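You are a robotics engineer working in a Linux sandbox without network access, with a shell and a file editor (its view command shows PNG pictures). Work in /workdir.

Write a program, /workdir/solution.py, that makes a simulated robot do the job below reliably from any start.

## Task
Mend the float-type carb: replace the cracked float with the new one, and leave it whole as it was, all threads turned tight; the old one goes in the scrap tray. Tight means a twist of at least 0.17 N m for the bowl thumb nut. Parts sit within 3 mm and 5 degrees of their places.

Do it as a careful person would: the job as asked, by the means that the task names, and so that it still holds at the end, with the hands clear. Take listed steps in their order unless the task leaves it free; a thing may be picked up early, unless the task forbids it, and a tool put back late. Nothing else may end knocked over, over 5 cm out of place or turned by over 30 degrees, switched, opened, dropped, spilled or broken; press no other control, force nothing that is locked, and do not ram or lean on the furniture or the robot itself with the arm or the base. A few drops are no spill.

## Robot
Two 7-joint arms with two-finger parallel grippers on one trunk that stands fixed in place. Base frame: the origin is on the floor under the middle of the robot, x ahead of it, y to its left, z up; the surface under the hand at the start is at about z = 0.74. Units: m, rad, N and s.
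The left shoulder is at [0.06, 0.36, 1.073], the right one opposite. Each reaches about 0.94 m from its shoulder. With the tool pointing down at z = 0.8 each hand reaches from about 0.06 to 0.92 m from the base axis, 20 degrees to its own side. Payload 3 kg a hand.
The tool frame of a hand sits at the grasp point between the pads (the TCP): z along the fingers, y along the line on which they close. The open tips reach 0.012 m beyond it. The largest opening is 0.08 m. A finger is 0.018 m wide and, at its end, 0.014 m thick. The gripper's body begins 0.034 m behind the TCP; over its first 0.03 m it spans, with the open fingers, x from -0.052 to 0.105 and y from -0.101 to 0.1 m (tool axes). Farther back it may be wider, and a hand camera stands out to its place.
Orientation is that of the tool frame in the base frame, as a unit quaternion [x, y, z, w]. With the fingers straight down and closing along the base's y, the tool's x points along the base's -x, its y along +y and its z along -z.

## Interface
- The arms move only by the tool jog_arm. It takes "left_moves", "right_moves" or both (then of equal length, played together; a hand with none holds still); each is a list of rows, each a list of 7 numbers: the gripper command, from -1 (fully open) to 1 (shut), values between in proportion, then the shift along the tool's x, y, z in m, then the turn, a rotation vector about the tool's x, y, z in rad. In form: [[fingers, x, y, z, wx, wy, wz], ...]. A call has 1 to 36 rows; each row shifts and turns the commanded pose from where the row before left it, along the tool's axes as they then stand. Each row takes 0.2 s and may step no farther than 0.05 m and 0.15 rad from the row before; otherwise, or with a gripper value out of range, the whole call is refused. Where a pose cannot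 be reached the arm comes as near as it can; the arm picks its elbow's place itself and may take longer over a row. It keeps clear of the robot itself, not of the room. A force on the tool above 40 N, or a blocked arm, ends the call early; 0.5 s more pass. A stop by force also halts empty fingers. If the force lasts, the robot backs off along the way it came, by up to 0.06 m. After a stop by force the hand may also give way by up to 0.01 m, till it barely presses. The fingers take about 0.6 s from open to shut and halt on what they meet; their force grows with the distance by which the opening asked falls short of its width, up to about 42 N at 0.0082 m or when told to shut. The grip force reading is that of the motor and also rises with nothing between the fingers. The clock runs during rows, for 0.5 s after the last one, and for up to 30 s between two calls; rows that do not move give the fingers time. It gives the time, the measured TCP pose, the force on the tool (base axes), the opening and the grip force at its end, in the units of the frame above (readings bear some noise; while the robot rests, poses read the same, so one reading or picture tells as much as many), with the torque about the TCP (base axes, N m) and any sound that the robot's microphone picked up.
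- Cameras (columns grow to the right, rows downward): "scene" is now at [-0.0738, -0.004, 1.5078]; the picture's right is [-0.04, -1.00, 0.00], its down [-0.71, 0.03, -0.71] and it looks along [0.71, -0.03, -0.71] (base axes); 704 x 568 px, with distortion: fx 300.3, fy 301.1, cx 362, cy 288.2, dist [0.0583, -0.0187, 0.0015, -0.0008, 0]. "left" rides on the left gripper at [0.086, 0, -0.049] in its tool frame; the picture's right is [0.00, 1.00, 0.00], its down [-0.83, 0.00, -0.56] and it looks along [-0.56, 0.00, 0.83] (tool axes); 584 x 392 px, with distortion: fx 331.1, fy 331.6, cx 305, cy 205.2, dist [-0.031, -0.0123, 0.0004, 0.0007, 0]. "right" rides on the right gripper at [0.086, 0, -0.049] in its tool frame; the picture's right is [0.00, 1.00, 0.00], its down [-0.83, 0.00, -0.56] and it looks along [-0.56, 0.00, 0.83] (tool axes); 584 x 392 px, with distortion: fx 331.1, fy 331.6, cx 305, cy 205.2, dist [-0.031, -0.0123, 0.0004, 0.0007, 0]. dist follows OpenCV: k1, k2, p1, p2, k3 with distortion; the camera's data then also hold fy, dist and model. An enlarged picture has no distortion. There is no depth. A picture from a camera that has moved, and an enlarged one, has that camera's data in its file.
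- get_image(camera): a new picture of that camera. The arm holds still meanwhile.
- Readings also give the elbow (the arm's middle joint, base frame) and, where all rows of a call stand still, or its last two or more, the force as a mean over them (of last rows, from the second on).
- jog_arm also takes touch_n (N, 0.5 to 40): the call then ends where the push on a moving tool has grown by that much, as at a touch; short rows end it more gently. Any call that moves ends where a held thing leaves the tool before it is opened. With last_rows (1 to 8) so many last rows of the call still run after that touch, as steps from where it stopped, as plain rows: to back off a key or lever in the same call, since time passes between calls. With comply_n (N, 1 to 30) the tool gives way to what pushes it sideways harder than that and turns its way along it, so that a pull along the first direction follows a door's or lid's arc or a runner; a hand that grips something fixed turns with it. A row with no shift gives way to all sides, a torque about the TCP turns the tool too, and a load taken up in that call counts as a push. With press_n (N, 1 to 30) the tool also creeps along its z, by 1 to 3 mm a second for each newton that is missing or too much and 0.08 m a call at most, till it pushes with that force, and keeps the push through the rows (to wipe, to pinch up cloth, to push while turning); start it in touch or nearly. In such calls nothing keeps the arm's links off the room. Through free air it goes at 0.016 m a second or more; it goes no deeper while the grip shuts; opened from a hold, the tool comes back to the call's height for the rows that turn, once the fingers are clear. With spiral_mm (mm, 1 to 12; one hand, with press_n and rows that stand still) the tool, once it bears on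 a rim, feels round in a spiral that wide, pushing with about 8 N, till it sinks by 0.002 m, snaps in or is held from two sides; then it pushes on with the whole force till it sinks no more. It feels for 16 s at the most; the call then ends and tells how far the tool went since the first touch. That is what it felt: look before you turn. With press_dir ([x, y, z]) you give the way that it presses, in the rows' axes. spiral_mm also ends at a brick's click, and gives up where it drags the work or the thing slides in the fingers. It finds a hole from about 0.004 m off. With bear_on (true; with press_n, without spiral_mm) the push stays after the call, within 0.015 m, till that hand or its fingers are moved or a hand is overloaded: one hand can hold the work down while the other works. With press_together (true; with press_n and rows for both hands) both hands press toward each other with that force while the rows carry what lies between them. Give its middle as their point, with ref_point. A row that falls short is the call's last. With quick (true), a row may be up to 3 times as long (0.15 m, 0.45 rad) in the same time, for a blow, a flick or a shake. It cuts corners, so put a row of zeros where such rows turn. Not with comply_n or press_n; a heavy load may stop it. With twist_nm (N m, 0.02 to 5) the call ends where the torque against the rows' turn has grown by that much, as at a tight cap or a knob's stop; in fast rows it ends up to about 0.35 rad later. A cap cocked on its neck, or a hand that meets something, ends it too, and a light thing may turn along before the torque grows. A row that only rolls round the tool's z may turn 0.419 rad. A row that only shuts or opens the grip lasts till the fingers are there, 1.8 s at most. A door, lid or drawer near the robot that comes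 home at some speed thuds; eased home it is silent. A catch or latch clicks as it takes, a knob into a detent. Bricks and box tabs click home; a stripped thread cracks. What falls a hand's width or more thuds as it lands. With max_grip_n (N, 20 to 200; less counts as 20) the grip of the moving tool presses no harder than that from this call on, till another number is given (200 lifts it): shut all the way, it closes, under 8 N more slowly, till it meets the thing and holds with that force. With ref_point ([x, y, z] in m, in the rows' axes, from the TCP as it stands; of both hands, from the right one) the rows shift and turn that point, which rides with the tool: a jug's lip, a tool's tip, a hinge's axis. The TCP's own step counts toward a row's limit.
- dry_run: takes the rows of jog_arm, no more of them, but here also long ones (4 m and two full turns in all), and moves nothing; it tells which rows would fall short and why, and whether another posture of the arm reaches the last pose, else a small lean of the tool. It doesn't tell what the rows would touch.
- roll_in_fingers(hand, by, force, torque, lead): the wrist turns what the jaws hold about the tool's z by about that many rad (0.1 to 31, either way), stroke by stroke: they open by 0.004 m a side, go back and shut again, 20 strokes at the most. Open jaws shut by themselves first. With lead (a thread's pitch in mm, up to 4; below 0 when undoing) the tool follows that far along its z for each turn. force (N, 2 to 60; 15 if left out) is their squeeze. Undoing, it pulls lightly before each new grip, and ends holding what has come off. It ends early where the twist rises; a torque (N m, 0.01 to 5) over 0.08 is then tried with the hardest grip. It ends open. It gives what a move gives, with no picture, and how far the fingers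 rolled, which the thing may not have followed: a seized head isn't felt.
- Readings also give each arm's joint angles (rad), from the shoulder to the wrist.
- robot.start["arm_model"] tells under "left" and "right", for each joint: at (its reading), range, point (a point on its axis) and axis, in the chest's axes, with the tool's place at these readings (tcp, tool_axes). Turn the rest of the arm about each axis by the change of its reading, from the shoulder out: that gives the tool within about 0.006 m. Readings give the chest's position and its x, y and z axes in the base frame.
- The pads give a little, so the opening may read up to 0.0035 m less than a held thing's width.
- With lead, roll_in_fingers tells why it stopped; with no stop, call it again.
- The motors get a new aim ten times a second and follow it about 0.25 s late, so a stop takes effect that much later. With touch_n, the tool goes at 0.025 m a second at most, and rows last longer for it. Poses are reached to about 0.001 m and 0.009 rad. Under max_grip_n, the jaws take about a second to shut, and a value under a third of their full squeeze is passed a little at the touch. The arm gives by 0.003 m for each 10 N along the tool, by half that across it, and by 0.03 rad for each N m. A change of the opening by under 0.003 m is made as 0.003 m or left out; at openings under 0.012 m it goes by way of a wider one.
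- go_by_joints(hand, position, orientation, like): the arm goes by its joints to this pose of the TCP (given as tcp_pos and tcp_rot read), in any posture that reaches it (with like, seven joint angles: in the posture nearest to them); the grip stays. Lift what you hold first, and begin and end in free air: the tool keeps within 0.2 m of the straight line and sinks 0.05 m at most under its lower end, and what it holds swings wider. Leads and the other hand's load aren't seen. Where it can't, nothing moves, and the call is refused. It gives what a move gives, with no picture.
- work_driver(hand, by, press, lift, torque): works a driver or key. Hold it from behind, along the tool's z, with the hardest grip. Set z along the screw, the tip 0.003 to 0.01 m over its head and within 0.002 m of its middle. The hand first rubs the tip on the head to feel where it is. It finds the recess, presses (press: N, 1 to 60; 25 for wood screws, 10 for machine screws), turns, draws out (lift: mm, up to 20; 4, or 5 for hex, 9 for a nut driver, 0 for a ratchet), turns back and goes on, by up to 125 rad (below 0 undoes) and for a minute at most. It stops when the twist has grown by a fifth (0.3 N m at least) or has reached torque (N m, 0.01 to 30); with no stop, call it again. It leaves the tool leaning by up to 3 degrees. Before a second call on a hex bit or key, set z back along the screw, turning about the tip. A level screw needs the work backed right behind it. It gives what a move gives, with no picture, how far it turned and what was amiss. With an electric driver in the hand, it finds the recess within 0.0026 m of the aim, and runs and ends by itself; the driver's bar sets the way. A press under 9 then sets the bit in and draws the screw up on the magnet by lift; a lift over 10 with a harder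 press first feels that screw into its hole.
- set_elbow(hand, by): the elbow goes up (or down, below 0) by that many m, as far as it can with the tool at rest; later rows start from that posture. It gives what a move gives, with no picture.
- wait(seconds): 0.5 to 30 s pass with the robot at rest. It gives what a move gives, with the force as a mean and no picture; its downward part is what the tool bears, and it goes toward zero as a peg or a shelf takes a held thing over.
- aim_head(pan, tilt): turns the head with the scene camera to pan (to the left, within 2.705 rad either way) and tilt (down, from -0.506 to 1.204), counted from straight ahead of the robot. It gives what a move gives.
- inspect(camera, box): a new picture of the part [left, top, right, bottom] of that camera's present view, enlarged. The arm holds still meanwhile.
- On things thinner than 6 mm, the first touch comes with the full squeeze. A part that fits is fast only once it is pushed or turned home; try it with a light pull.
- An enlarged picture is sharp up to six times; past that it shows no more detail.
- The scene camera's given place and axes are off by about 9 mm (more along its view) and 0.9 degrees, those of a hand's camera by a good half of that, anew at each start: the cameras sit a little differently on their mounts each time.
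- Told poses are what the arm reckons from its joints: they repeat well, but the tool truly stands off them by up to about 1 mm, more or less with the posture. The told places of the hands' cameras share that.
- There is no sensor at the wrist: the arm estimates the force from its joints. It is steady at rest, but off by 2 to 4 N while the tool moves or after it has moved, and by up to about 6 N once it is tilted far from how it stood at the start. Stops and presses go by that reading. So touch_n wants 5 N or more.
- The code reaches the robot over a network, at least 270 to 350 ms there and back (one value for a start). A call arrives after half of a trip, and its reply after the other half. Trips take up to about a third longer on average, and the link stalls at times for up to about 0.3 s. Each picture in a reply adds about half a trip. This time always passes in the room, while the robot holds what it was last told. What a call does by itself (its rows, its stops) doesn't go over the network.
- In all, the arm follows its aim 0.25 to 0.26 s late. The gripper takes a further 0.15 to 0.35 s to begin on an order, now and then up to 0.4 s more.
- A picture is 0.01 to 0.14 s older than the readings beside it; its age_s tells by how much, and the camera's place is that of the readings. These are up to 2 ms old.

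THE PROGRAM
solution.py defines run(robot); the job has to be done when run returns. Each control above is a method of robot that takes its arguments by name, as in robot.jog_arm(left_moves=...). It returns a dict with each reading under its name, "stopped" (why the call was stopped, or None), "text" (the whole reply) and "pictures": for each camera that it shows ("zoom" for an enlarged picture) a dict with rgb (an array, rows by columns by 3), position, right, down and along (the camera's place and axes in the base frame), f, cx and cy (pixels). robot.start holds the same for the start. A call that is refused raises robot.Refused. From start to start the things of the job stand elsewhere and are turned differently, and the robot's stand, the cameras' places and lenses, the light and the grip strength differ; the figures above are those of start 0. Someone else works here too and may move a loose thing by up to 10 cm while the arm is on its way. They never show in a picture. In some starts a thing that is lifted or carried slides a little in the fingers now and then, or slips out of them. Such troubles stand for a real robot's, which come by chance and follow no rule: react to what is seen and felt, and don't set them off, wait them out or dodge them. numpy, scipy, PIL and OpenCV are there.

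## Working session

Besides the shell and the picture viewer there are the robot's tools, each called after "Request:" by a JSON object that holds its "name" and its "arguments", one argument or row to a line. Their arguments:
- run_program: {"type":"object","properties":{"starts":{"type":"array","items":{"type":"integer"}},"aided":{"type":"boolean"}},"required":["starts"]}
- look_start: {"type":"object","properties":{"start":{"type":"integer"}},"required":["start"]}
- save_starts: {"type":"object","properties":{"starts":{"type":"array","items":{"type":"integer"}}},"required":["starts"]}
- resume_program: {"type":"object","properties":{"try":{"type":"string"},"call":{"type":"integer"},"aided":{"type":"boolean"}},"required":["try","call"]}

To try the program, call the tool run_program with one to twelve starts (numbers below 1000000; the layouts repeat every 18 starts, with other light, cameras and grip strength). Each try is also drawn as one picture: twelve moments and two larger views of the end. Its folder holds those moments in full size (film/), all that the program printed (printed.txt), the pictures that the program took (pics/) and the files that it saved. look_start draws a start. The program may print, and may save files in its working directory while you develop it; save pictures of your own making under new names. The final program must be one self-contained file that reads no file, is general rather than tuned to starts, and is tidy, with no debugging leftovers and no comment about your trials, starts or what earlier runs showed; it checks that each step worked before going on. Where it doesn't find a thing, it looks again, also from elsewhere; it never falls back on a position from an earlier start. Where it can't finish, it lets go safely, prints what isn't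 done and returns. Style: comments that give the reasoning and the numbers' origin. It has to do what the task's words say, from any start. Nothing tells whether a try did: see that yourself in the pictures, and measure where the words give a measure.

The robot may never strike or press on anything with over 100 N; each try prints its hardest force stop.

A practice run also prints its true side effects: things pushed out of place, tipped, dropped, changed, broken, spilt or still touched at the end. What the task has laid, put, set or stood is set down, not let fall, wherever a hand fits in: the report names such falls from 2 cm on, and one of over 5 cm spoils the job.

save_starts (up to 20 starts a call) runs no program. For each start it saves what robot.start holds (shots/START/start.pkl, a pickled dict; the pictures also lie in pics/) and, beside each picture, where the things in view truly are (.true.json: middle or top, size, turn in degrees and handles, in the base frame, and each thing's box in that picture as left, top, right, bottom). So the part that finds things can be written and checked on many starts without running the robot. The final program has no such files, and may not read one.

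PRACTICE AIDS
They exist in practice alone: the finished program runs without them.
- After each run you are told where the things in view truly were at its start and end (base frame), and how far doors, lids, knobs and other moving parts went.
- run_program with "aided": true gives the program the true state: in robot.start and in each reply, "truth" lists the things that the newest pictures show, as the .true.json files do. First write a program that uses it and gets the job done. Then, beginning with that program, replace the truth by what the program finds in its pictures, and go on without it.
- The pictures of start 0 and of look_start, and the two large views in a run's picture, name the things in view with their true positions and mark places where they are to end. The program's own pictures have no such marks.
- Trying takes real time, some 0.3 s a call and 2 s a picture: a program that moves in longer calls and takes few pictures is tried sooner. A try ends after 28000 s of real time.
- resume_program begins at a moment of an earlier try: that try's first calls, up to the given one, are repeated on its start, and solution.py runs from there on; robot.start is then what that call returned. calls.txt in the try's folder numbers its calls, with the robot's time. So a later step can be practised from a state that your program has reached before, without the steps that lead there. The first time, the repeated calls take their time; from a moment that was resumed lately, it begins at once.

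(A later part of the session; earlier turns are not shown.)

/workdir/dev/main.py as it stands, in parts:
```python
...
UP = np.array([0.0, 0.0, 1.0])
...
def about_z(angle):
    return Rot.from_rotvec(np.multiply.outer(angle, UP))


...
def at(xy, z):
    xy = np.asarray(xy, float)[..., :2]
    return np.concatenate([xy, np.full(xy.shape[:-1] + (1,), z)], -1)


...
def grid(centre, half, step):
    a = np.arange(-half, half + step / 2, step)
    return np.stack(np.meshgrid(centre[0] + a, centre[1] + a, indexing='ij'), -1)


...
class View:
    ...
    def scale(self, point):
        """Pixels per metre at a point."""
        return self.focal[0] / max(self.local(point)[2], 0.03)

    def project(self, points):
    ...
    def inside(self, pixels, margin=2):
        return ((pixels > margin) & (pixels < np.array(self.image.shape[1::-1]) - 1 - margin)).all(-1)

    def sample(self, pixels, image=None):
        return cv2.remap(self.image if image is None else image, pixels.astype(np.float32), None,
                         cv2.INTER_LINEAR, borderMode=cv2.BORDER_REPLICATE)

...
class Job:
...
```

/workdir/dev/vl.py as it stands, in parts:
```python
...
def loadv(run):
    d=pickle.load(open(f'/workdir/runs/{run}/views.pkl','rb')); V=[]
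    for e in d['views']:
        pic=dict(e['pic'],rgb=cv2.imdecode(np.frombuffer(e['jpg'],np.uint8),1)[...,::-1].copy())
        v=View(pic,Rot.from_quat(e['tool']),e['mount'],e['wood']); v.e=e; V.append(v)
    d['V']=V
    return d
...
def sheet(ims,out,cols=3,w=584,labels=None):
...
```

```bash
cd /workdir && sed -n 880,1320p dev/main.py
```

```text
        return sighting is not None

    def spot(self, part, pos, yaw):
        """Whether the part is to be seen on the bench from a viewpoint."""
        view = self.look_from(pos, yaw)

        def unhidden(cells):
            share = (0.085 - part.height) / (view.eye[2] - self.table - part.height)
            return (apart(cells + share * (view.eye[:2] - cells), self.carb) > 0.02) & (apart(cells, self.carb) > 0.02)

        def on_floor(guess):
            ray = view.eye - guess - part.height * UP
            return guess + ray * (self.floor(guess + ray * 0.005 / ray[2]) - self.table) / ray[2]

        middle = at(view.eye + view.axes[:, 2] * (self.table - view.eye[2]) / view.axes[2, 2], self.table)
        standing = best_of(fit(view, part, on_floor(guess), STANDING)
                           for guess in guesses(view, part, middle, 0.27, unhidden))
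        if standing:
            if part.pos is not None and part.upright and not part.disturbed and apart(standing.pos, part.pos) < 0.006:
                part.pos = standing.pos
                return True
        places = [standing.pos] if standing else []
        places += [on_floor(place) for place in patches(view, part, middle, 0.27, unhidden)]
        return self.identify(part, places, max(part.radius, 0.012))

    def identify(self, part, places, radius):
        """Whether the part lies near one of these places, in any pose."""
        hand, yaw, firsts = self.hand, self.hand.aim[0], []
        for place in places:
            view = hand.look(place + part.waist * UP, part.radius + radius)
            sighting = locate(view, part, resting_poses(part, place), radius, LOOSE)
            if sighting:
                firsts.append((sighting, place, view.eye))
                if sighting.edges > 0.6:
                    break
        for first, place, eye in sorted(firsts, key=lambda found: -found[0].edges)[:2]:
            seen = first.pos + part.waist * first.axis
            for aside in np.copysign(0.07, (seen - eye)[1]) * np.array([1, -1]):
                self.travel(hand.nearest(at(seen, self.table + TRAVEL) + [0, aside, 0]), yaw)
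                view = hand.look(seen, part.radius + 0.015)
                second = locate(view, part, resting_poses(part, at(seen, place[2])), 0.012, LOOSE)
                if second is None or first.edges + second.edges < 1.12 or np.linalg.norm(view.eye - eye) < 0.04:
                    continue
                middle, miss = crossing([eye, view.eye], [seen, second.pos + part.waist * second.axis])
                agreement = first.axis @ second.axis
                if miss < 0.002 and (abs(agreement) if part.reversible else agreement) > 0.96:
                    self.note_pose(part, middle, first.axis + np.sign(agreement) * second.axis)
                    return True
        return False

    def note_pose(self, part, middle, axis):
        axis = axis / np.copysign(np.linalg.norm(axis), axis[2] if part.reversible else 1)
        part.axis, part.disturbed = UP if axis[2] > np.cos(0.08) else axis, False
        part.pos = middle - part.waist * part.axis
        gap = part.base[2] - self.floor(middle)
        if gap < 0.004:
            part.pos = part.pos - gap * UP

    def spot_on_top(self, part, height):
        """Whether the part lies on top of the carb, at about that height."""
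        self.use(self.worker)
        self.travel(self.carb + [-0.02, 0, TRAVEL + 0.04])
        return self.identify(part, [self.carb + height * UP], 0.03)

    def find(self, part):
        """Looks for a part where it was last, and then everywhere."""
        if not self.hand.calibrated:
            self.use(self.worker)
        on_stud = (self.spot_on_stud(part, aside) for aside in (0.0, 0.8, 1.6))
        on_bench = (self.spot(part, pos, yaw) for pos, yaw in self.viewpoints(part.pos))
        on_top = (self.spot_on_top(part, height) for height in (0.094, 0.081, 0.06))
        near_stud = part.pos is not None and apart(part.pos, self.carb) < 0.03
        if not any(map(any, (on_stud, on_bench, on_top) if near_stud else (on_bench, on_top, on_stud))):
            raise Stuck(f'the {part.name} was not found')

    def known_shapes(self, without):
        """Points on the carb, the tray and the parts."""
        body = [polyline(rectangle(-0.034, 0.034, 0.029, z), 0.004)[0] for z in (0.02, 0.04, 0.056)]
        body += [polyline([(0, -0.043, 0.045), (0, 0.036, 0.045)], 0.004)[0], circle(0.029) + 0.06 * UP,
                 polyline([(0, 0, 0.06), (0, 0, STUD_TIP)], 0.004)[0], polyline([(-0.02, 0, 0.06), (-0.02, 0, 0.078)], 0.004)[0]]
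        body += [polyline([(x, -PLATE[2], PLATE[3]), (x, PLATE[2], PLATE[3])], 0.004)[0]
                 for x in np.linspace(*PLATE[:2], 12)]
        shapes = [self.carb + about_z(self.facing).apply(np.concatenate(body))]
        if self.tray:
            half = TRAY_SIDE / 2
            shapes += [self.tray[0] + about_z(self.tray[1]).apply(polyline(rectangle(-half, half, half, z), 0.004)[0])
                       for z in (TRAY_RIM / 2, TRAY_RIM)]
        shapes += [part.pos + frame_of(part.axis).apply(circle(part.radius) + z * UP) for part in self.parts
                   if part is not without and part.pos is not None for z in np.linspace(0, part.height, 3)]
        return np.concatenate(shapes)

    def obstacles(self, around, without):
        """Points on all that stands near a place."""
        cloud = next((cloud for place, cloud in self.surveys if apart(place, around) < 0.1), None)
        if cloud is None:
            pos = self.hand.nearest(at(around, self.table + 0.24) + [-0.04, -0.02 * self.hand.side, 0])
            views = [self.look_from(pos + [0, 0.04 * self.hand.side * i, 0]) for i in (0, 1)]
            cloud = stereo(*views[::self.hand.side], self.table)
            known = [(self.carb, 0.06)] + [(p.pos, p.radius + 0.012) for p in self.parts if p.pos is not None]
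            for middle, radius in known + ([(self.tray[0], 0.08)] if self.tray else []):
                cloud = cloud[apart(cloud, middle) > radius]
            self.surveys.append((around, cloud))
        points = np.concatenate([cloud, self.known_shapes(without)])
        return points[points[:, 2] > around[2] + 0.002]

    # ------------------------------------------------ taking and leaving parts

    def mounting_yaw(self, notch):
        """The worker's yaw that brings a notch, at that angle from the hand's yaw, over the key."""
        return self.worker.within_turn(self.facing + np.pi - notch)

    def choose_grasp(self, part, to_carb):
        points, options = self.obstacles(part.base, part), []
        yaws = np.radians(np.arange(-230, 221, 10) + np.degrees(np.arctan2(part.axis[1], part.axis[0])) % 10)
        for hand, tilt, yaw in product(self.hands, (0.0, 0.35, -0.35, 0.7, *TILTS), yaws):
            pos, rot = grasp_point(part, yaw, tilt), orientation(yaw, tilt)
            axis = rot.inv().apply(part.axis)
            if not hand.yaws[0] <= yaw <= hand.yaws[1] or abs(axis[1]) > 0.2 or not hand.reaches(pos, rot):
                continue
            room = clearance(points, pos, rot, part.width + 0.014)
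            cost = np.interp(room, [-0.02, 0, 0.004, 0.02], [40, 5, 0.8, 0]) + 0.02 * abs(yaw) + 3 * abs(axis[1])
            cost += (2 if part.upright else 0.3) * abs(tilt) + 3 * best_release(part, axis)[0]
            cost += 0.2 * (hand is not self.hand)
            cost += 2 * sum(apart(p, part.pos) < 0.005 and h is hand and t == tilt and abs(wrap(y - yaw)) < 0.3
                            for p, h, y, t in self.tried)
            if to_carb:
                cost += 0.5 * (not self.fit_to_mount(hand, part, yaw, tilt))
            elif part is self.old:
                cost += 0.5 * (not hand.reaches(self.tray[0] + 0.025 * UP))
            options.append((cost, hand, pos, yaw, tilt))
        for _, hand, pos, yaw, tilt in sorted(options, key=lambda option: option[0]):
            if tilt == 0 or hand.can_go(pos, yaw, tilt):
                return hand, yaw, tilt
        raise Stuck(f'the {part.name} is out of reach')

    def fit_to_mount(self, hand, part, yaw, tilt):
        notch = part.notch - yaw
        return hand is self.worker and part.upright and tilt == 0 and (
            part is not self.new or abs(np.sin(notch)) < 0.75 and self.mounting_yaw(notch) is not None)

    def look_closely(self, part):
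        view = self.hand.look(part.pos + part.height * part.axis, part.radius + 0.015)
        return view, locate(view, part, [(part.pos, part.axis)], 0.012, STANDING)

    def measure(self, part):
        """Notes the part's exact place and turn; False if it is gone."""
        view, sighting = self.look_closely(part)
        if sighting:
            part.pos = sighting.pos
            if part is self.new:
                part.notch = notch_direction(view, part, part.pos)
        return sighting is not None

    def close_on(self, part):
        hand = self.hand
        hand.jaws(0, max_grip_n=42)
        if not hand.holds(part):
            hand.jaws(part.width + 0.014)
            part.disturbed = True
            return False
        back = orientation(*hand.aim).inv()
        middle, axis = back.apply([part.middle - hand.pos, part.axis]) * [1, 0, 1]
        self.hold = Hold(middle, axis / np.linalg.norm(axis), part.notch - hand.yaw)
        hand.load = part
        return True

    def take(self, part, to_carb):
        """Picks a part up from where it lies."""
        if part is self.new and part.upright:
            self.travel(self.hand.nearest(at(part.pos, self.table + TRAVEL)))
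            self.measure(part)
        hand, yaw, tilt = self.choose_grasp(part, to_carb)
        self.use(hand)
        if not hand.calibrated:
            self.look_from(at(part.pos, self.table + 0.24))
            if not self.calibrate(part):
                return False
        self.tried.append((part.pos, hand, yaw, tilt))
        hand.set_opening(part.width + 0.014)
        self.travel(at(grasp_point(part, yaw, tilt), self.table + TRAVEL), yaw, tilt)
        if not self.measure(part):
            return False
        pos = grasp_point(part, yaw, tilt)
        if not hand.feel_to(at(pos, part.middle[2] + part.depth(-part.axis) + finger_depth(tilt) + 0.012)):
            return False
        _, sighting = self.look_closely(part)
        if sighting is None or apart(sighting.pos, part.pos) > 0.002 or not hand.feel_to(pos + 0.003 * UP):
            return False
        if part is self.washer:
            hand.touch_down(0.006)
            hand.settle(hand.pos + 0.001 * UP)
        else:
            hand.go(pos)
        return self.close_on(part)

    def grip_on_stud(self, part, yaw):
        hand = self.use(self.worker)
        pos = at(self.carb, part.pos[2] + part.grip)
        hand.set_opening(part.width + 0.014)
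        self.travel(at(pos, self.table + TRAVEL), yaw)
        if not hand.feel_to(pos + 0.002 * UP):
            return False
        hand.go(pos)
        return self.close_on(part)

    def take_off(self, part):
        """Lifts a part off the stud."""
        hand = self.worker
        if not self.grip_on_stud(part, hand.yaws[0] if part is self.nut else 0.0):
            return False
        if part is self.nut and not self.unscrew():
            return False
        if not hand.go(at(self.carb, self.table + STUD_TIP + part.grip + 0.006), touch_n=15):
            hand.jaws(part.width + 0.014)
            return False
        return True

    def release_point(self, part, place, yaw, tilt):
        """Where the TCP is when the held part touches a level place."""
        middle, axis = orientation(yaw, tilt).apply([self.hold.middle, self.hold.axis])
        return place + part.depth(axis) * UP - middle

    def set_down(self, part, place, yaw, tilt=0.0):
        """Lowers the held part onto a level place and lets go if it stands there."""
        hand, pos = self.hand, self.release_point(part, place, yaw, tilt)
        self.travel(at(pos, self.table + TRAVEL), yaw, tilt)
        hand.feel_to(pos + 0.008 * UP)
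        if not hand.touch_down(0.016) or hand.pos[2] - pos[2] > 0.018:
            return False
        part.pos, part.axis, part.disturbed = place, UP, not part.upright or abs(hand.pos[2] - pos[2]) > 0.003
        hand.jaws(part.width + 0.008)
        return True

    def park(self, part):
        hand = self.hand
        users = [hand, self.worker if part is not self.old else self.hands[0]]
        quarters, tilt = best_release(part, self.hold.axis)
        tilts = {tilt, *(TILTS if quarters else [0.0])}

        def roomy(place, yaw):
            return all(clearance(points, self.release_point(part, place, yaw, t), orientation(yaw, t),
                                 part.width + 0.014) > 0.015 for t in tilts)

        for x, y in ((-0.13, 0), (-0.22, 0.1), (-0.22, -0.1), (-0.13, 0), (-0.28, 0)):
            wanted = self.carb + [x, y, 0]
            self.travel(at(wanted, self.table + TRAVEL) + [-0.02, 0, 0])
            cells = grid(wanted, 0.2, 0.002)
            room = bare_room(hand.look(), cells, self.table, 0.002)
            places = at(cells[::4, ::4][room[::4, ::4] > part.radius + 0.022], self.table)
            places = [place for place in places[np.argsort(apart(places, wanted))]
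                      if apart(place, wanted) < 0.16 and all(user.reaches(place + part.grip * UP) for user in users)]
            points = self.obstacles(wanted, part)
            for yaw in hand.side * np.array([0.0, -0.8, 0.8, -1.6, -2.4, -3.1]):
                place = next((place for place in places if roomy(place, yaw)), None)
                if place is not None and all(hand.can_go(self.release_point(part, place, yaw, t), yaw, t)
                                             for t in tilts if t):
                    if self.set_down(part, place, yaw, tilt):
                        return
                    break
        raise Stuck(f'no free place was found for the {part.name}')

    def scrap(self, part):
        hand = self.hand
        for _ in range(3):
            self.find_tray()
            place = self.tray[0] + TRAY_FLOOR * UP
            pos = place + part.grip * UP
            if not hand.reaches(pos):
                break
            points = self.obstacles(place, part)
            yaw = max(np.arange(*hand.yaws, 0.1), key=lambda y: min(
                clearance(points, pos, orientation(y), part.width + 0.008), 0.012) - 0.001 * abs(y))
            if self.set_down(part, place, yaw):
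                return
        self.park(part)

    def put_on(self, part):
        """Lowers the held part over the stud to its seat."""
        hand, hold = self.hand, self.hold
        yaw = self.mounting_yaw(hold.notch) if part is self.new else hand.yaws[1] if part is self.nut else 0.0
        origin = self.release_point(part, self.carb, yaw, 0.0)

        def height():
            return hand.pos[2] - origin[2]

        self.travel(origin + (STUD_TIP + 0.015) * UP, yaw)
        hand.feel_to(origin + (STUD_TIP + 0.005) * UP)
        hand.settle(origin + (STUD_TIP + 0.005) * UP)
        goal, slack = (THREAD_START, 0.001) if part is self.nut else (part.seat, 0.005)
        for _ in range(3):
            hand.touch_down(height() - goal + 0.004, 8)
            if height() < goal + slack:
                break
            if part is self.new and height() < KEY_TOP + 0.004:
                self.feel_for_key(origin[2] + KEY_TOP - 0.006)
            else:
                hand.play(np.zeros((2, 6)), press_n=8, spiral_mm=2.5)
        if height() > goal + 0.005 or part is self.nut and not self.screw_on():
            hand.go(at(hand.pos, origin[2] + STUD_TIP + 0.008), touch_n=15)
            return self.park(part)
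        part.pos = self.seat(part)
        hand.jaws(part.width + 0.01)

    def feel_for_key(self, sunk):
        """Turns the float to and fro under a light push till the hand has sunk to that height."""
        hand, start = self.hand, self.hand.yaw
        for tenths in (*range(1, 4), *range(4, -8, -1), *range(-8, 9)):
            if hand.pos[2] < sunk:
                break
            hand.roll(hand.yaw - start - tenths / 10, pace=0.025, press_n=6)

    def key_error(self):
        return wrap(self.new.notch - self.facing - np.pi)

    def trim(self):
        """Turns the seated float to the middle of its play on the key."""
        if self.grip_on_stud(self.new, 0.0):
            self.hand.roll(np.clip(self.key_error(), -0.12, 0.12), pace=0.02)
            self.hand.jaws(self.new.width + 0.01)

    # ------------------------------------------------ the thread

    def comes_away(self):
        """Pulls lightly at the held nut; True if it follows."""
        hand = self.hand
        before = hand.pos[2]
        hand.play([[0, 0, -0.002, 0, 0, 0]] * 2)
        free = hand.pos[2] - before > 0.0015
        if not free:
            hand.play([[0, 0, 0.004, 0, 0, 0]])
        return free

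    def grip_anew(self, yaw, z):
        hand = self.hand
        hand.jaws(self.nut.width + 0.011)
        hand.roll(hand.yaw - yaw)
        hand.go(at(self.carb, z))
        hand.jaws(0)
        return hand.holds(self.nut)

    def unscrew(self):
        hand, nut = self.hand, self.nut
        low, high = hand.yaws
        for stroke in range(12):
            if stroke and not self.grip_anew(low, nut.pos[2] + nut.grip):
                break
            before = hand.yaw
            hand.roll(before - high, PITCH)
            nut.pos = nut.pos + PITCH * (hand.yaw - before) / (2 * np.pi) * UP
            if nut.pos[2] > self.table + STUD_TIP - 0.004 and self.comes_away() and hand.holds(nut):
                hand.load = nut
                return True
        hand.jaws(nut.width + 0.011)
        return False

    def screw_on(self):
        hand, nut = self.hand, self.nut
        low, high = hand.yaws
        for _ in range(3):
            hand.roll(hand.yaw - low, PITCH, press_n=5)
            if not self.comes_away():
                break
            hand.roll(hand.yaw - high)
            hand.touch_down(0.008, 8)
        else:
            return False
        height = self.table + THREAD_START - 0.5 * PITCH
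        for _ in range(14):
            self.grip_anew(high, max(height, self.seat(nut)[2]) + nut.grip)
            before = hand.yaw
            ran = hand.roll(before - low, PITCH, twist_nm=0.25)
            height -= PITCH * (before - hand.yaw) / (2 * np.pi)
            if not ran and height < self.seat(nut)[2] + 0.0015:
                break
        return True

    def tighten(self):
        hand = self.worker
        if self.grip_on_stud(self.nut, np.mean(hand.yaws) + 1.2):
            hand.load = None
            hand.roll(1.2, pace=0.15)
            reply = hand.call('roll_in_fingers', hand=hand.name, by=3.0, force=42, torque=0.22, lead=PITCH / MM)
            self.tight = bool(reply['stopped']) and abs(reply['fingers rolled']) < 0.6
            hand.jaws(self.nut.width + 0.011)

    # ------------------------------------------------ the steps

    def move(self, part, goal):
        """One try at taking a part and bringing it to its goal, or at least to a better place."""
        if not (self.take_off(part) if self.on_carb(part) else self.take(part, goal == 'carb')):
            return
        hand = self.hand
        if goal == 'tray' and part.upright and hand.aim[1] == 0 and hand.reaches(self.tray[0] + 0.025 * UP):
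            self.scrap(part)
        elif goal == 'carb' and not self.on_carb(part) and self.fit_to_mount(hand, part, *hand.aim):
            self.put_on(part)
        else:
            self.park(part)

    def bring(self, part, goal):
        """Brings a part to the 'bench', the 'tray' or the 'carb', and sees that it is there."""
        self.tried = []
        for attempt in range(20):
            if attempt or not self.on_carb(part):
                self.find(part)
            seated = self.on_carb(part) and abs(part.pos[2] - self.seat(part)[2]) < 0.003
            there = {'carb': seated, 'tray': self.in_tray(part.middle), 'bench': part.base[2] < self.table + 0.03}
            try:
                if not there[goal]:
                    self.move(part, goal)
                elif seated and part is self.new and abs(self.key_error()) > np.radians(2.5):
                    self.trim()
                elif seated and part is self.nut and not self.tight:
                    self.tighten()
                else:
                    return
            except Dropped:
                print(f'The {part.name} slipped out of the fingers.')
                part.pos, part.axis, part.disturbed = at(self.hand.pos, self.table), UP, True
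                self.hand.set_opening(0.06)
        raise Stuck(f'the {part.name} could not be brought to the {goal}')

    def run(self):
        self.measure_carb()
        self.find_tray()
        self.find(self.new)
        self.obstacles(self.carb + [-0.14, 0, 0], None)
        for part in (self.nut, self.washer, self.bowl):
            self.bring(part, 'bench')
        self.bring(self.old, 'tray')
        for part in (self.new, self.bowl, self.washer, self.nut):
            self.bring(part, 'carb')
        self.rest(self.hand)


def run(robot):
    job = Job(robot)
    try:
        job.run()
    except Stuck as trouble:
        print('Not done:', trouble)
```

```bash
cd /workdir && cat dev/debug.py dev/scen.py build.sh scen.sh hl.sh lib.sh rc.sh dev/vl.py dev/ed.py; ls; ls dev
```

```text
# ================= practice-only logging =================
import pickle as _pk, traceback as _tb, time as _tm
np.set_printoptions(precision=4, suppress=True, linewidth=220)
_L = dict(views=[], text=[], t=0.0, truth={}, depth=0, calls=0)
_NAMES = {'thumb nut': 'bowl thumb nut', 'fibre washer': 'fiber washer'}
def _say(*a):
    _L['text'].append(f"{_L['calls']:3d} {_L['t']:6.1f} " + ' ' * _L['depth'] + ' '.join(str(x) for x in a))
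def _s(x):
    if isinstance(x, Part): return x.name
    if isinstance(x, Hand): return x.name
    if isinstance(x, View): return f"v{getattr(x,'id','?')}"
    if isinstance(x, Sighting): return f"S({x.pos} ax={x.axis.round(2)} e={x.edges:.2f} c={x.colour:.2f})"
    if isinstance(x, (float, np.floating)): return f'{x:.4g}'
    if isinstance(x, np.ndarray): return str(x) if x.size < 8 else f'<{x.shape}>'
    if isinstance(x, (tuple, list)): return '(' + ','.join(_s(y) for y in x[:3]) + ')' if len(x) < 6 else f'<{len(x)}>'
    if callable(x): return 'fn'
    return str(x)
def _true(part):
    t = _L['truth'].get(_NAMES.get(part.name, part.name))
    return '' if t is None else f"TRUE {t['centre'][:2]} z{t['foot_top_z']} yaw{t['yaw']} tilt{t['tilt']}"
class _Proxy:
    def __init__(s, robot): s._r = robot; s.start = robot.start; s.Refused = robot.Refused
    def __getattr__(s, name):
        f = getattr(s._r, name)
        def call(**k):
            r = f(**k); _L['calls'] += 1
            if 't' in r: _L['t'] = r['t']
            if r.get('pictures'): _L['truth'] = {t['name']: t for t in r.get('truth', []) if 'centre' in t}
            if name == 'roll_in_fingers': _say('roll', k, {a: b for a, b in r.items() if not a.startswith(('left', 'right', 'chest', 'head', 'text', 'truth', 'pictures'))})
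            if name == 'jog_arm':
                h = 'left' if 'left_moves' in k else 'right'; rows = k[h + '_moves']
                o = {a: b for a, b in k.items() if not a.endswith('moves')}
                R = Rot.from_quat(r[h + '_tcp_rot']); ax = R.apply(UP); y = R.apply([0, 1, 0])
                _say('.', h[0], len(rows), o or '', np.array(r[h + '_tcp_pos']), f"y{np.arctan2(-y[0],y[1]):.2f} ax{ax[0]:.3f},{ax[1]:.3f}", 'F', r[h + '_wrist_force'], 'Tz', r[h + '_torque'][2],
                     'w', r[h + '_gripper_width'], 'STOP ' + r['stopped'][8:90] if r['stopped'] else '')
                for l in r['text'].split('\n'):
                    if not l.startswith(('t:', 'left_', 'right_', 'chest', 'head pan', 'left joints allow', 'right joints allow', 'stops so far', 'stopped in')): _say('   |', l[:200])
            return r
        return call
_vinit = View.__init__
def _view_init(self, picture, *a, **k):
    _vinit(self, picture, *a, **k)
    if _L.get('lens') is not None and any(picture['rgb'] is r for r in _L['lens']): return
    self.id = len(_L['views'])
    p = {a: b for a, b in picture.items() if a != 'rgb'}
    _L['views'].append(dict(pic=p, jpg=cv2.imencode('.jpg', picture['rgb'][..., ::-1], [1, 96, cv2.IMWRITE_JPEG_SAMPLING_FACTOR, cv2.IMWRITE_JPEG_SAMPLING_FACTOR_444])[1].tobytes(), tool=self.tool.as_quat(),
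                            mount=a[1] if len(a) > 1 else np.zeros(6), wood=self.wood, truth=_L['truth'], call=_L['calls'], uses=[],
                            hand=getattr(_L['job'].hand, 'name', None), tcp=getattr(_L['job'].hand, 'pos', None)))
View.__init__ = _view_init
def _trace(owner, name, enter=True):
    f = owner[name] if isinstance(owner, dict) else getattr(owner, name)
    def g(*a, **k):
        args = a if isinstance(owner, dict) else a[1:]
        head = name + ' ' + ' '.join(_s(x) for x in args)
        if enter: _say('>', head)
        _L['depth'] += 1; t0 = _tm.process_time()
        try: r = f(*a, **k)
        finally: _L['depth'] -= 1
        part = next((x for x in args if isinstance(x, Part)), None); view = next((x for x in args if isinstance(x, View)), None)
        if view is not None and hasattr(view, 'id'):
            _L['views'][view.id]['uses'].append((name, [x.name if isinstance(x, Part) else x[:8] if isinstance(x, list) else x for x in args if not isinstance(x, View) and not callable(x)], vars(r) if isinstance(r, Sighting) else r if name != 'stereo' else None))
            _L['views'][view.id]['wood'] = view.wood
        if not enter or r is not None: _say('<', name if enter else head, '=', _s(r), _true(part) if part is not None and not enter else '', f'[{_tm.process_time()-t0:.1f}s]' if not enter else '')
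        return r
    if isinstance(owner, dict): owner[name] = g
    else: setattr(owner, name, g)
for _n in ('locate', 'plate_direction', 'notch_direction', 'find_carbs', 'find_tray', 'stereo', 'bare_room', 'locate_on_edge'):
    if _n in globals(): _trace(globals(), _n, False)
_fit = fit
def fit(view, part, pos, spread, *k):
    r = _fit(view, part, pos, spread, *k)
    if hasattr(view, 'id'): _L['views'][view.id]['uses'].append(('fit', [part.name, pos, spread], vars(r)))
    return r
_solve = solve_mount
def solve_mount(sights, top):
    r = _solve(sights, top)
    if len(sights) > 6: _say('mount', (r[0][:3] * 1e3).round(2), np.degrees(r[0][3:]).round(2), r[1], round(r[2], 1))
    return r
for _n in ('spot_on_stud', 'choose_grasp', 'comes_away'): _trace(Job, _n, False)
_trace(Hand, 'can_go', False)
_note = Job.note_pose
def _note_pose(self, part, middle, axis):
    _note(self, part, middle, axis); _say('POSE', part.name, middle, '->', part.middle, part.axis.round(2), _true(part))
Job.note_pose = _note_pose
_crossing = crossing
def crossing(eyes, points):
    r = _crossing(eyes, points); _say('crossing', r[0], round(r[1] * 1e3, 1)); return r
for _n in [n for n in vars(Job) if n in ('measure_carb', 'calibrate', 'find_tray', 'find', 'take', 'take_off', 'set_down', 'park', 'scrap', 'put_on', 'unscrew', 'screw_on', 'bring', 'tighten', 'trim', 'feel_for_key', 'spot', 'identify', 'spot_on_top', 'withdraw')]: _trace(Job, _n)
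_call = Hand.call
def _hand_call(self, tool, **k):
    part, before = self.load, self.pos
    try: return _call(self, tool, **k)
    except Dropped:
        _say('DROP', part.name, 'between', before, self.pos); print('DROP', _L['calls'], part.name, before.round(3), self.pos.round(3)); raise
Hand.call = _hand_call
_jinit = Job.__init__
def _job_init(self, robot):
    _L['job'] = self; _L['lens'] = [robot.start['pictures'][h]['rgb'] for h in ('left', 'right')]
    _jinit(self, robot)
Job.__init__ = _job_init
_run = run
def run(robot):
    try: _run(_Proxy(robot))
    except Exception:
        _say(_tb.format_exc()); print(_tb.format_exc()[-500:])
    finally:
        j = _L['job']
        open('log.txt', 'w').write('\n'.join(_L['text']) + '\n')
        _pk.dump(dict(views=_L['views'], carb=j.carb, table=j.table, facing=j.facing, mounts={h.name: h.mount for h in j.hands}), open('views.pkl', 'wb'))
        print('t', _L['t'], 'calls', _L['calls'])


# ================= practice scenario: the hand lets parts fall on purpose =================
class _Enough(Exception): pass
_put_on = Job.put_on
def _scenario(off, plan, seed):
    """plan: (part's attribute, number of drops, sampler(rng) -> (offset from the carb, tilt))"""
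    state = {}
    def put_on(self, part):
        if state['left'] == 0:
            _say('RECOVERED', part.name); self.park(part); raise _Enough
        state['left'] -= 1
        offset, tilt = state['sampler'](state['rng']); hand = self.hand; pos = self.carb + offset
        self.travel(at(pos, self.table + TRAVEL), 0.0)
        hand.go(pos, state['rng'].uniform(-0.6, 0.3) * hand.side, tilt, touch_n=15) if tilt == 0 else hand.go(pos, state['rng'].uniform(-0.6, 0.3) * hand.side, tilt)
        _say('SABOTAGE', part.name, offset, tilt)
        hand.jaws(0.07); hand.rise(self.table + TRAVEL); hand.go(hand.pos, 0.0)
        state['dropped'] = True
        raise Stuck('sabotage')
    def run(self):
        state['rng'] = np.random.default_rng([int(abs(self.robot.start['left_tcp_pos'][0]) * 1e4), seed])
        self.measure_carb(); self.find_tray(); self.find(self.new); self.obstacles(self.carb + [-0.14, 0, 0], None)
        for name in off: self.bring(getattr(self, name), 'bench')
        for name, count, sampler in plan:
            part = getattr(self, name); state.update(left=count, sampler=sampler)
            while True:
                state['dropped'] = False
                try: self.bring(part, 'carb')
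                except _Enough: break
                except Stuck as e:
                    if not state['dropped']: _say('STUCK', e); print('STUCK', e); self.hand.jaws(0.07); self.hand.rise(self.table + TRAVEL); break
                    part.pos, part.axis, part.disturbed = at(self.hand.pos, self.table), UP, True
                else:
                    _say('ON SEAT'); self.bring(part, 'bench')
    Job.put_on, Job.run = put_on, run
def _near(rng):
    a, r = rng.uniform(-1.5, 1.5), rng.uniform(0.0, 0.06)
    return np.array([-r * np.cos(a), r * np.sin(a), 0.16]), 0.0
def _flip(rng):
    return np.array([rng.uniform(-0.25, -0.2), rng.uniform(-0.05, 0.05), rng.uniform(0.11, 0.13)]), 1.1
#!/bin/bash
cat dev/main.py dev/debug.py > solution.py; python -c "import ast;ast.parse(open('solution.py').read())"
#!/bin/bash
# usage: scen.sh 'python lines'
cat dev/main.py dev/debug.py dev/scen.py > solution.py; echo "$1" >> solution.py; python -c "import ast;ast.parse(open('solution.py').read())"
#!/bin/bash
# outline of a run: steps only.  usage: hl.sh run [from] [to]
awk -v a=${2:-0} -v b=${3:-9999} '$1>=a && $1<=b' runs/$1/log.txt | grep -vE '^ *[0-9]+ +[0-9.]+ +\. ' | grep -vE "bare_room|stereo|< take|> find|find_tray|comes_away = False" | sed 's/   */ /g; s/ \[[0-9].[0-9]s\]//; s/lean=\[ *-\?0\. *-\?0\. *\]//; s/float64//g; s/ tilt0//' | cut -c1-${4:-150}
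L () 
{ 
    awk -v a=$2 -v b=$3 '$1>=a && $1<=b' runs/$1/log.txt | sed 's/   */ /g' | cut -c1-${4:-170}
}
#!/bin/bash
# recovery outline of runs
for r in runs/$1*; do echo "== $r"; grep -E "SABOTAGE|STUCK|RECOV|ON SEAT|spot_on_stud.*True|DROP|POSE|choose_grasp|> set_down|can_go.*False|identify = False|Error|spot_on_top|> put_on|> bring" $r/log.txt | sed 's/   */ /g; s/ \[[0-9]*.[0-9]s\]//; s/float64//g; s/^ *\([0-9]*\) [0-9.]* /\1 /' | grep -E "${2:-.}" | cut -c1-${3:-190}; done
import sys,pickle; sys.path.insert(0,'/workdir/dev')
import numpy as np, cv2
import main
from main import *
np.set_printoptions(precision=4,suppress=True,linewidth=200)
def loadv(run):
    d=pickle.load(open(f'/workdir/runs/{run}/views.pkl','rb')); V=[]
    for e in d['views']:
        pic=dict(e['pic'],rgb=cv2.imdecode(np.frombuffer(e['jpg'],np.uint8),1)[...,::-1].copy())
        v=View(pic,Rot.from_quat(e['tool']),e['mount'],e['wood']); v.e=e; V.append(v)
    d['V']=V
    return d
def overlay(v,part=None,pos=None,axis=UP,k=1):
    im=cv2.resize(v.picture['rgb'],None,fx=k,fy=k,interpolation=cv2.INTER_CUBIC).copy()
    if part is not None:
        f=frame_of(axis); pts,_=part.outline(f.inv().apply(v.eye-pos))
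        for p in v.project(pos+f.apply(pts)): cv2.circle(im,tuple(int(a) for a in np.round((p+0.5)*k-0.5)),1,(0,255,0),-1)
    return im
def crop(v,im,p,half,k=1):
    c=(v.project(p)+0.5)*k; r=half*v.scale(p)*k
    M=np.array([[r/120,0,c[0]-r],[0,r/120,c[1]-r]])
    return cv2.warpAffine(im,M,(240,240),flags=cv2.WARP_INVERSE_MAP|cv2.INTER_AREA)
def sheet(ims,out,cols=3,w=584,labels=None):
    ims=[cv2.resize(i,(w,int(i.shape[0]*w/i.shape[1])),interpolation=cv2.INTER_AREA) for i in ims]
    h=max(i.shape[0] for i in ims); rows=-(-len(ims)//cols)
    W=np.zeros((h*rows,w*cols,3),np.uint8)
    for k,i in enumerate(ims):
        i=i.copy()
        if labels: cv2.putText(i,str(labels[k]),(3,14),0,0.5,(255,0,255),1)
        W[k//cols*h:k//cols*h+i.shape[0],k%cols*w:k%cols*w+w]=i
    cv2.imwrite(out,W[...,::-1])
if __name__=='__main__':
    d=loadv(sys.argv[1]); ids=[int(a) for a in sys.argv[4:]]
    sheet([d['V'][i].picture['rgb'] for i in ids],'/workdir/pics/s.png',int(sys.argv[2]),int(sys.argv[3]),ids)
class Ed:
    def __init__(s, path='/workdir/dev/main.py'): s.path=path; s.s=open(path).read()
    def rep(s,a,b):
        assert s.s.count(a)==1, (s.s.count(a), a)
        s.s=s.s.replace(a,b)
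    def all(s,a,b):
        assert a in s.s, a
        s.s=s.s.replace(a,b)
    def between(s,a,b,new):
        assert s.s.count(a)==1, (s.s.count(a), a)
        i=s.s.index(a); j=s.s.index(b,i); s.s=s.s[:i]+new+s.s[j:]
    def __enter__(s): return s
    def __exit__(s,t,*a):
        if t is None: open(s.path,'w').write(s.s)
build.sh
dev
hl.sh
lg.sh
lib.sh
mont.py
pics
pr.sh
rc.sh
runs
scen.sh
shots
solution.py
start0
debug.py
dump.py
e1.py
e2.py
e3.py
e4.py
e5.py
e6.py
e7.py
e8.py
e9.py
ed.py
main.py
main_012.py
main_017.py
main_022.py
mounts.pkl
scen.py
sm.py
t1.py
t10.py
t11.py
t12.py
t13.py
t14.py
t2.py
t20.py
t21.py
t22.py
t23.py
t24.py
t25.py
t26.py
t27.py
t28.py
t29.py
t3.py
t30.py
t31.py
t32.py
t33.py
t34.py
t4.py
t5.py
t6.py
t7.py
t8.py
t9.py
v1.py
vl.py
xlib.py
```

```bash
cd /workdir && ls runs | tail -70 | tr '\n' ' '; echo; cat dev/sm.py; python dev/sm.py 022; ls runs/022*/ | head -30
```

```text
002_start0 003_start0 004_start0 005_start0 006_start0 007_start0 008_start0 009_start0 010_start0 011_start1 011_start10 011_start11 011_start3 011_start5 011_start7 012_start15 012_start7 013_start15 014_start15 015_start15 016_start1 016_start2 016_start6 016_start7 017_start1 017_start3 017_start6 017_start7 018_start1 019_start1 020_start0 020_start12 020_start4 020_start5 020_start8 020_start9 021_start9 022_start10 022_start11 022_start13 022_start14 022_start15 022_start16 022_start17 022_start2 022_start21 022_start22 022_start24 022_start25 023_start17 024_start0 025_start0 025_start1 025_start2 025_start3 026_start0 026_start1 026_start2 027_start3 027_start4 027_start5 027_start7 028_start1 028_start10 028_start2 028_start9 
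"""summary of runs: drops and where things landed, last truth, counts of steps"""
import sys,glob,pickle,re,collections
for pat in sys.argv[1:]:
  for r in sorted(glob.glob(f'/workdir/runs/{pat}*/log.txt')):
    run=r.split('/')[-2]; L=open(r).read().split('\n'); d=pickle.load(open(r.replace('log.txt','views.pkl'),'rb'))
    last={}
    for v in d['views']:
        for n in ('new float','float bowl','fiber washer','bowl thumb nut'):
            if n in v['truth']: last[n]=v['truth'][n]
    c=collections.Counter(m.group(1) for l in L for m in [re.search(r'> (take|take_off|park|put_on|trim|feel_for_key|calibrate|scrap) ',l)] if m)
    sp=sum('spiral_mm' in l for l in L); rolls=[re.search(r"rolled': ([-0-9.]+)",l).group(1) for l in L if 'roll {' in l]
    print(run[4:],' '.join(f"{k}{v}" for k,v in c.items() if v!={'take':4,'take_off':4,'park':3,'put_on':4,'calibrate':1,'scrap':1}.get(k)),f'spiral{sp}' if sp else '','rolls',*rolls,'|',
          ' '.join(f"{n.split()[-1]}:z{t['foot_top_z'][0]}"+(f" TILT{t['tilt']}" if t['tilt'] else '')+(f" y{t['yaw']:.0f}" if n=='new float' else '') for n,t in last.items()))
    for l in L:
        if ' DROP ' in l:
            call=int(l.split()[0]); name=re.search(r'DROP (.*) between',l).group(1); n={'thumb nut':'bowl thumb nut','fibre washer':'fiber washer'}.get(name,name)
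            t=next((v['truth'][n] for v in d['views'] if v['call']>call and n in v['truth']),None)
            print('    drop',call,name,re.sub(r' +',' ',l.split('between')[1]),'->',t and (t['centre'],t['tilt']))
start10   rolls 0.0 | float:z0.802 y-90 bowl:z0.798 washer:z0.836 nut:z0.84
start11 calibrate2 park4 take6  rolls 1.868 0.0 | float:z0.802 y-90 bowl:z0.798 washer:z0.836 nut:z0.84
    drop 87 thumb nut  [0.719 0.0993 0.9004] [0.599 0.0992 0.9002] -> ([0.653, 0.157, 0.747], 0)
start13   rolls 0.035 | float:z0.802 y-90 bowl:z0.798 washer:z0.836 nut:z0.84
start14 calibrate2 park6 take8  rolls 0.367 0.384 0.401 0.0 | float:z0.802 y-90 bowl:z0.798 washer:z0.836 nut:z0.84
start15 take_off1 park1  rolls | float:z0.74 y-25 bowl:z0.798 washer:z0.836 nut:z0.735 TILT90
    drop 87 thumb nut  [ 0.6694 -0.0005 0.9001] [ 0.6019 -0.0003 0.9001] -> ([0.597, -0.021, 0.752], 90)
start16 park5 take10 put_on7  rolls 0.035 | float:z0.802 y-90 bowl:z0.798 washer:z0.836 TILT180 nut:z0.84
    drop 240 fibre washer  [0.5424 0.0178 0.9 ] [0.7213 0.0496 0.9016] -> ([0.592, -0.055, 0.742], 0)
    drop 264 fibre washer  [ 0.5926 -0.0544 0.9013] [0.7208 0.0497 0.9013] -> ([0.637, -0.068, 0.742], 180)
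    drop 334 thumb nut  [0.5915 0.0179 0.9003] [0.6299 0.0282 0.9001] -> ([0.623, 0.027, 0.747], 0)
start17 calibrate2 take5  rolls 0.367 0.384 0.384 0.489 0.367 | float:z0.802 y-90 bowl:z0.798 washer:z0.836 nut:z0.84
start2   rolls 0.035 | float:z0.802 y-90 bowl:z0.798 washer:z0.836 nut:z0.84
    drop 104 fibre washer  [0.57 0.0012 0.9017] [0.5825 0.0485 0.9005] -> ([0.58, 0.039, 0.742], 0)
start21 calibrate2 park7 take10 feel_for_key1  rolls | float:z0.802 y-89 bowl:z0.798 washer:z0.837 nut:z0.74 TILT180
    drop 336 thumb nut  [ 0.6189 -0.0316 0.7548] [ 0.6188 -0.0319 0.8995] -> ([0.618, -0.071, 0.747], 180)
start22 park4 take5  rolls 0.035 | float:z0.802 y-90 bowl:z0.798 washer:z0.836 nut:z0.84
start24   rolls 0.035 | float:z0.802 y-89 bowl:z0.798 washer:z0.836 nut:z0.84
start25   rolls 0.017 | float:z0.802 y-90 bowl:z0.798 washer:z0.836 nut:z0.84
runs/022_start10/:
calls.txt
film
film.png
log.txt
pics
printed.txt
solution.py
views.pkl

runs/022_start11/:
calls.txt
film
film.png
log.txt
pics
printed.txt
solution.py
views.pkl

runs/022_start13/:
calls.txt
film
film.png
log.txt
pics
printed.txt
solution.py
views.pkl
```

```bash
cd /workdir && cat > dev/t40.py <<'EOF'
from vl import *
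d=loadv('022_start10'); V=d['V']; carb=d['carb']; print(carb,d['facing'])
ims=[];lab=[]
for i,v in enumerate(V):
    if v.picture['rgb'].shape[1]==584 and 'dist' in v.picture and len(ims)<9:
        p=v.project(carb+0.03*UP)
        if v.inside(p,60):
            c=p; r=0.09*v.scale(carb+0.03*UP)
            M=np.array([[r/230,0,c[0]-r],[0,r/230,c[1]-r]])
            ims.append(cv2.warpAffine(v.picture['rgb'],M,(460,460),flags=cv2.WARP_INVERSE_MAP|cv2.INTER_CUBIC)); lab.append(f"{i} {(v.eye-carb).round(2)}")
sheet(ims[:6],'/workdir/pics/s.png',3,460,lab)
EOF
cd dev && python t40.py
```

```text
[0.6705 0.0504 0.7414] 3.141592653589793
```

View /workdir/pics/s.png

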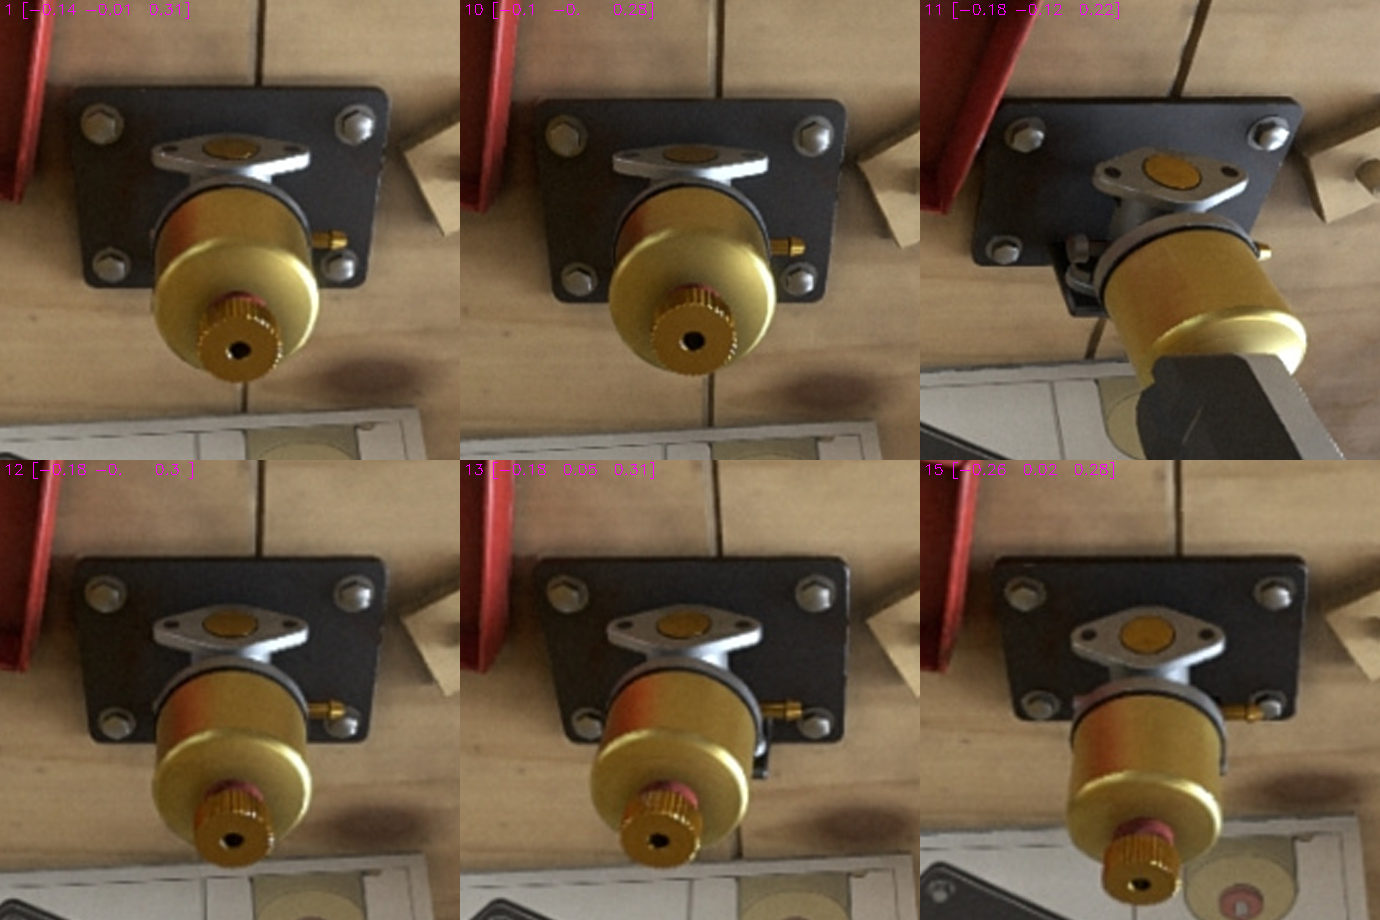

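```bash
cd /workdir && cat > dev/t41.py <<'EOF'
from vl import *
d=loadv('022_start10'); V=d['V']; carb=d['carb']
ims=[]
for i,z in ((10,0.011),(13,0.011),(11,0.011)):
    v=V[i]
    cells=grid((0,0),0.07,0.0003)
    pts=carb+about_z(d['facing']).apply(at(cells,z).reshape(-1,3)).reshape(cells.shape[:2]+(3,))
    im=v.sample(v.project(pts)).astype(np.uint8).copy()
    for k in range(-7,8):
        q=int(round((k*0.01+0.07)/0.0003)); cv2.line(im,(q,0),(q,8),(0,255,0)); cv2.line(im,(0,q),(8,q),(0,255,0)); cv2.putText(im,str(k),(q-4,20),0,0.35,(0,255,0)); cv2.putText(im,str(k),(10,q+4),0,0.35,(0,255,0))
    c=main.Job.__new__(main.Job)
    ims.append(im)
sheet(ims,'/workdir/pics/s.png',3,467)
EOF
cd dev && python t41.py; cd ..; grep -E "STUCK|SABOT" runs/028*/log.txt | cut -c1-170 | head -40
```

```text
runs/028_start1/log.txt:123  230.9  SABOTAGE fibre washer [-0.0197 -0.0115  0.16  ] 0.0
runs/028_start1/log.txt:804 1206.6  SABOTAGE fibre washer [-0.0504  0.0084  0.16  ] 0.0
runs/028_start1/log.txt:847 1279.3  SABOTAGE fibre washer [-0.0211 -0.0341  0.16  ] 0.0
runs/028_start1/log.txt:1076 1694.5 STUCK the fibre washer could not be brought to the carb
runs/028_start1/log.txt:1090 1720.5  SABOTAGE thumb nut [-0.017   0.0365  0.16  ] 0.0
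runs/028_start1/log.txt:1221 1935.4  SABOTAGE thumb nut [-0.0129  0.0561  0.16  ] 0.0
runs/028_start1/log.txt:1284 2026.5  SABOTAGE thumb nut [-0.0294 -0.0225  0.16  ] 0.0
runs/028_start1/log.txt:1437 2248.8 STUCK the thumb nut was not found
runs/028_start10/log.txt:123  224.1  SABOTAGE fibre washer [-0.0103  0.0143  0.16  ] 0.0
runs/028_start10/log.txt:322  526.6  SABOTAGE fibre washer [-0.0111 -0.0124  0.16  ] 0.0
runs/028_start10/log.txt:427  679.9  SABOTAGE fibre washer [-0.0476  0.0006  0.16  ] 0.0
runs/028_start10/log.txt:482  767.9  SABOTAGE fibre washer [-0.0216  0.0399  0.16  ] 0.0
runs/028_start10/log.txt:543  870.1  SABOTAGE thumb nut [-0.0158 -0.0069  0.16  ] 0.0
runs/028_start10/log.txt:676 1051.0  SABOTAGE thumb nut [-0.0422  0.0365  0.16  ] 0.0
runs/028_start10/log.txt:697 1081.3  SABOTAGE thumb nut [-0.0036 -0.0025  0.16  ] 0.0
runs/028_start10/log.txt:810 1261.0  SABOTAGE thumb nut [-0.0052 -0.0074  0.16  ] 0.0
runs/028_start10/log.txt:931 1427.9 STUCK the thumb nut was not found
runs/028_start2/log.txt:127  238.5  SABOTAGE fibre washer [-0.0006  0.0004  0.16  ] 0.0
runs/028_start2/log.txt:167  316.6  SABOTAGE fibre washer [-0.0232  0.0399  0.16  ] 0.0
runs/028_start2/log.txt:469  750.5 STUCK the fibre washer could not be brought to the carb
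runs/028_start2/log.txt:485  785.7  SABOTAGE thumb nut [-0.0015  0.0002  0.16  ] 0.0
runs/028_start2/log.txt:593  946.1 STUCK the thumb nut was not found
runs/028_start9/log.txt:126  234.0  SABOTAGE fibre washer [-0.0277 -0.0236  0.16  ] 0.0
runs/028_start9/log.txt:158  272.3 STUCK the fibre washer is out of reach
runs/028_start9/log.txt:171  294.9  SABOTAGE thumb nut [-0.0302  0.0045  0.16  ] 0.0
runs/028_start9/log.txt:285  487.9  SABOTAGE thumb nut [-0.0277 -0.0285  0.16  ] 0.0
runs/028_start9/log.txt:370  630.4  SABOTAGE thumb nut [-0.0484  0.0232  0.16  ] 0.0
runs/028_start9/log.txt:446  762.6  SABOTAGE thumb nut [-0.0344 -0.0191  0.16  ] 0.0
runs/028_start9/log.txt:599  970.0 STUCK the thumb nut was not found
```

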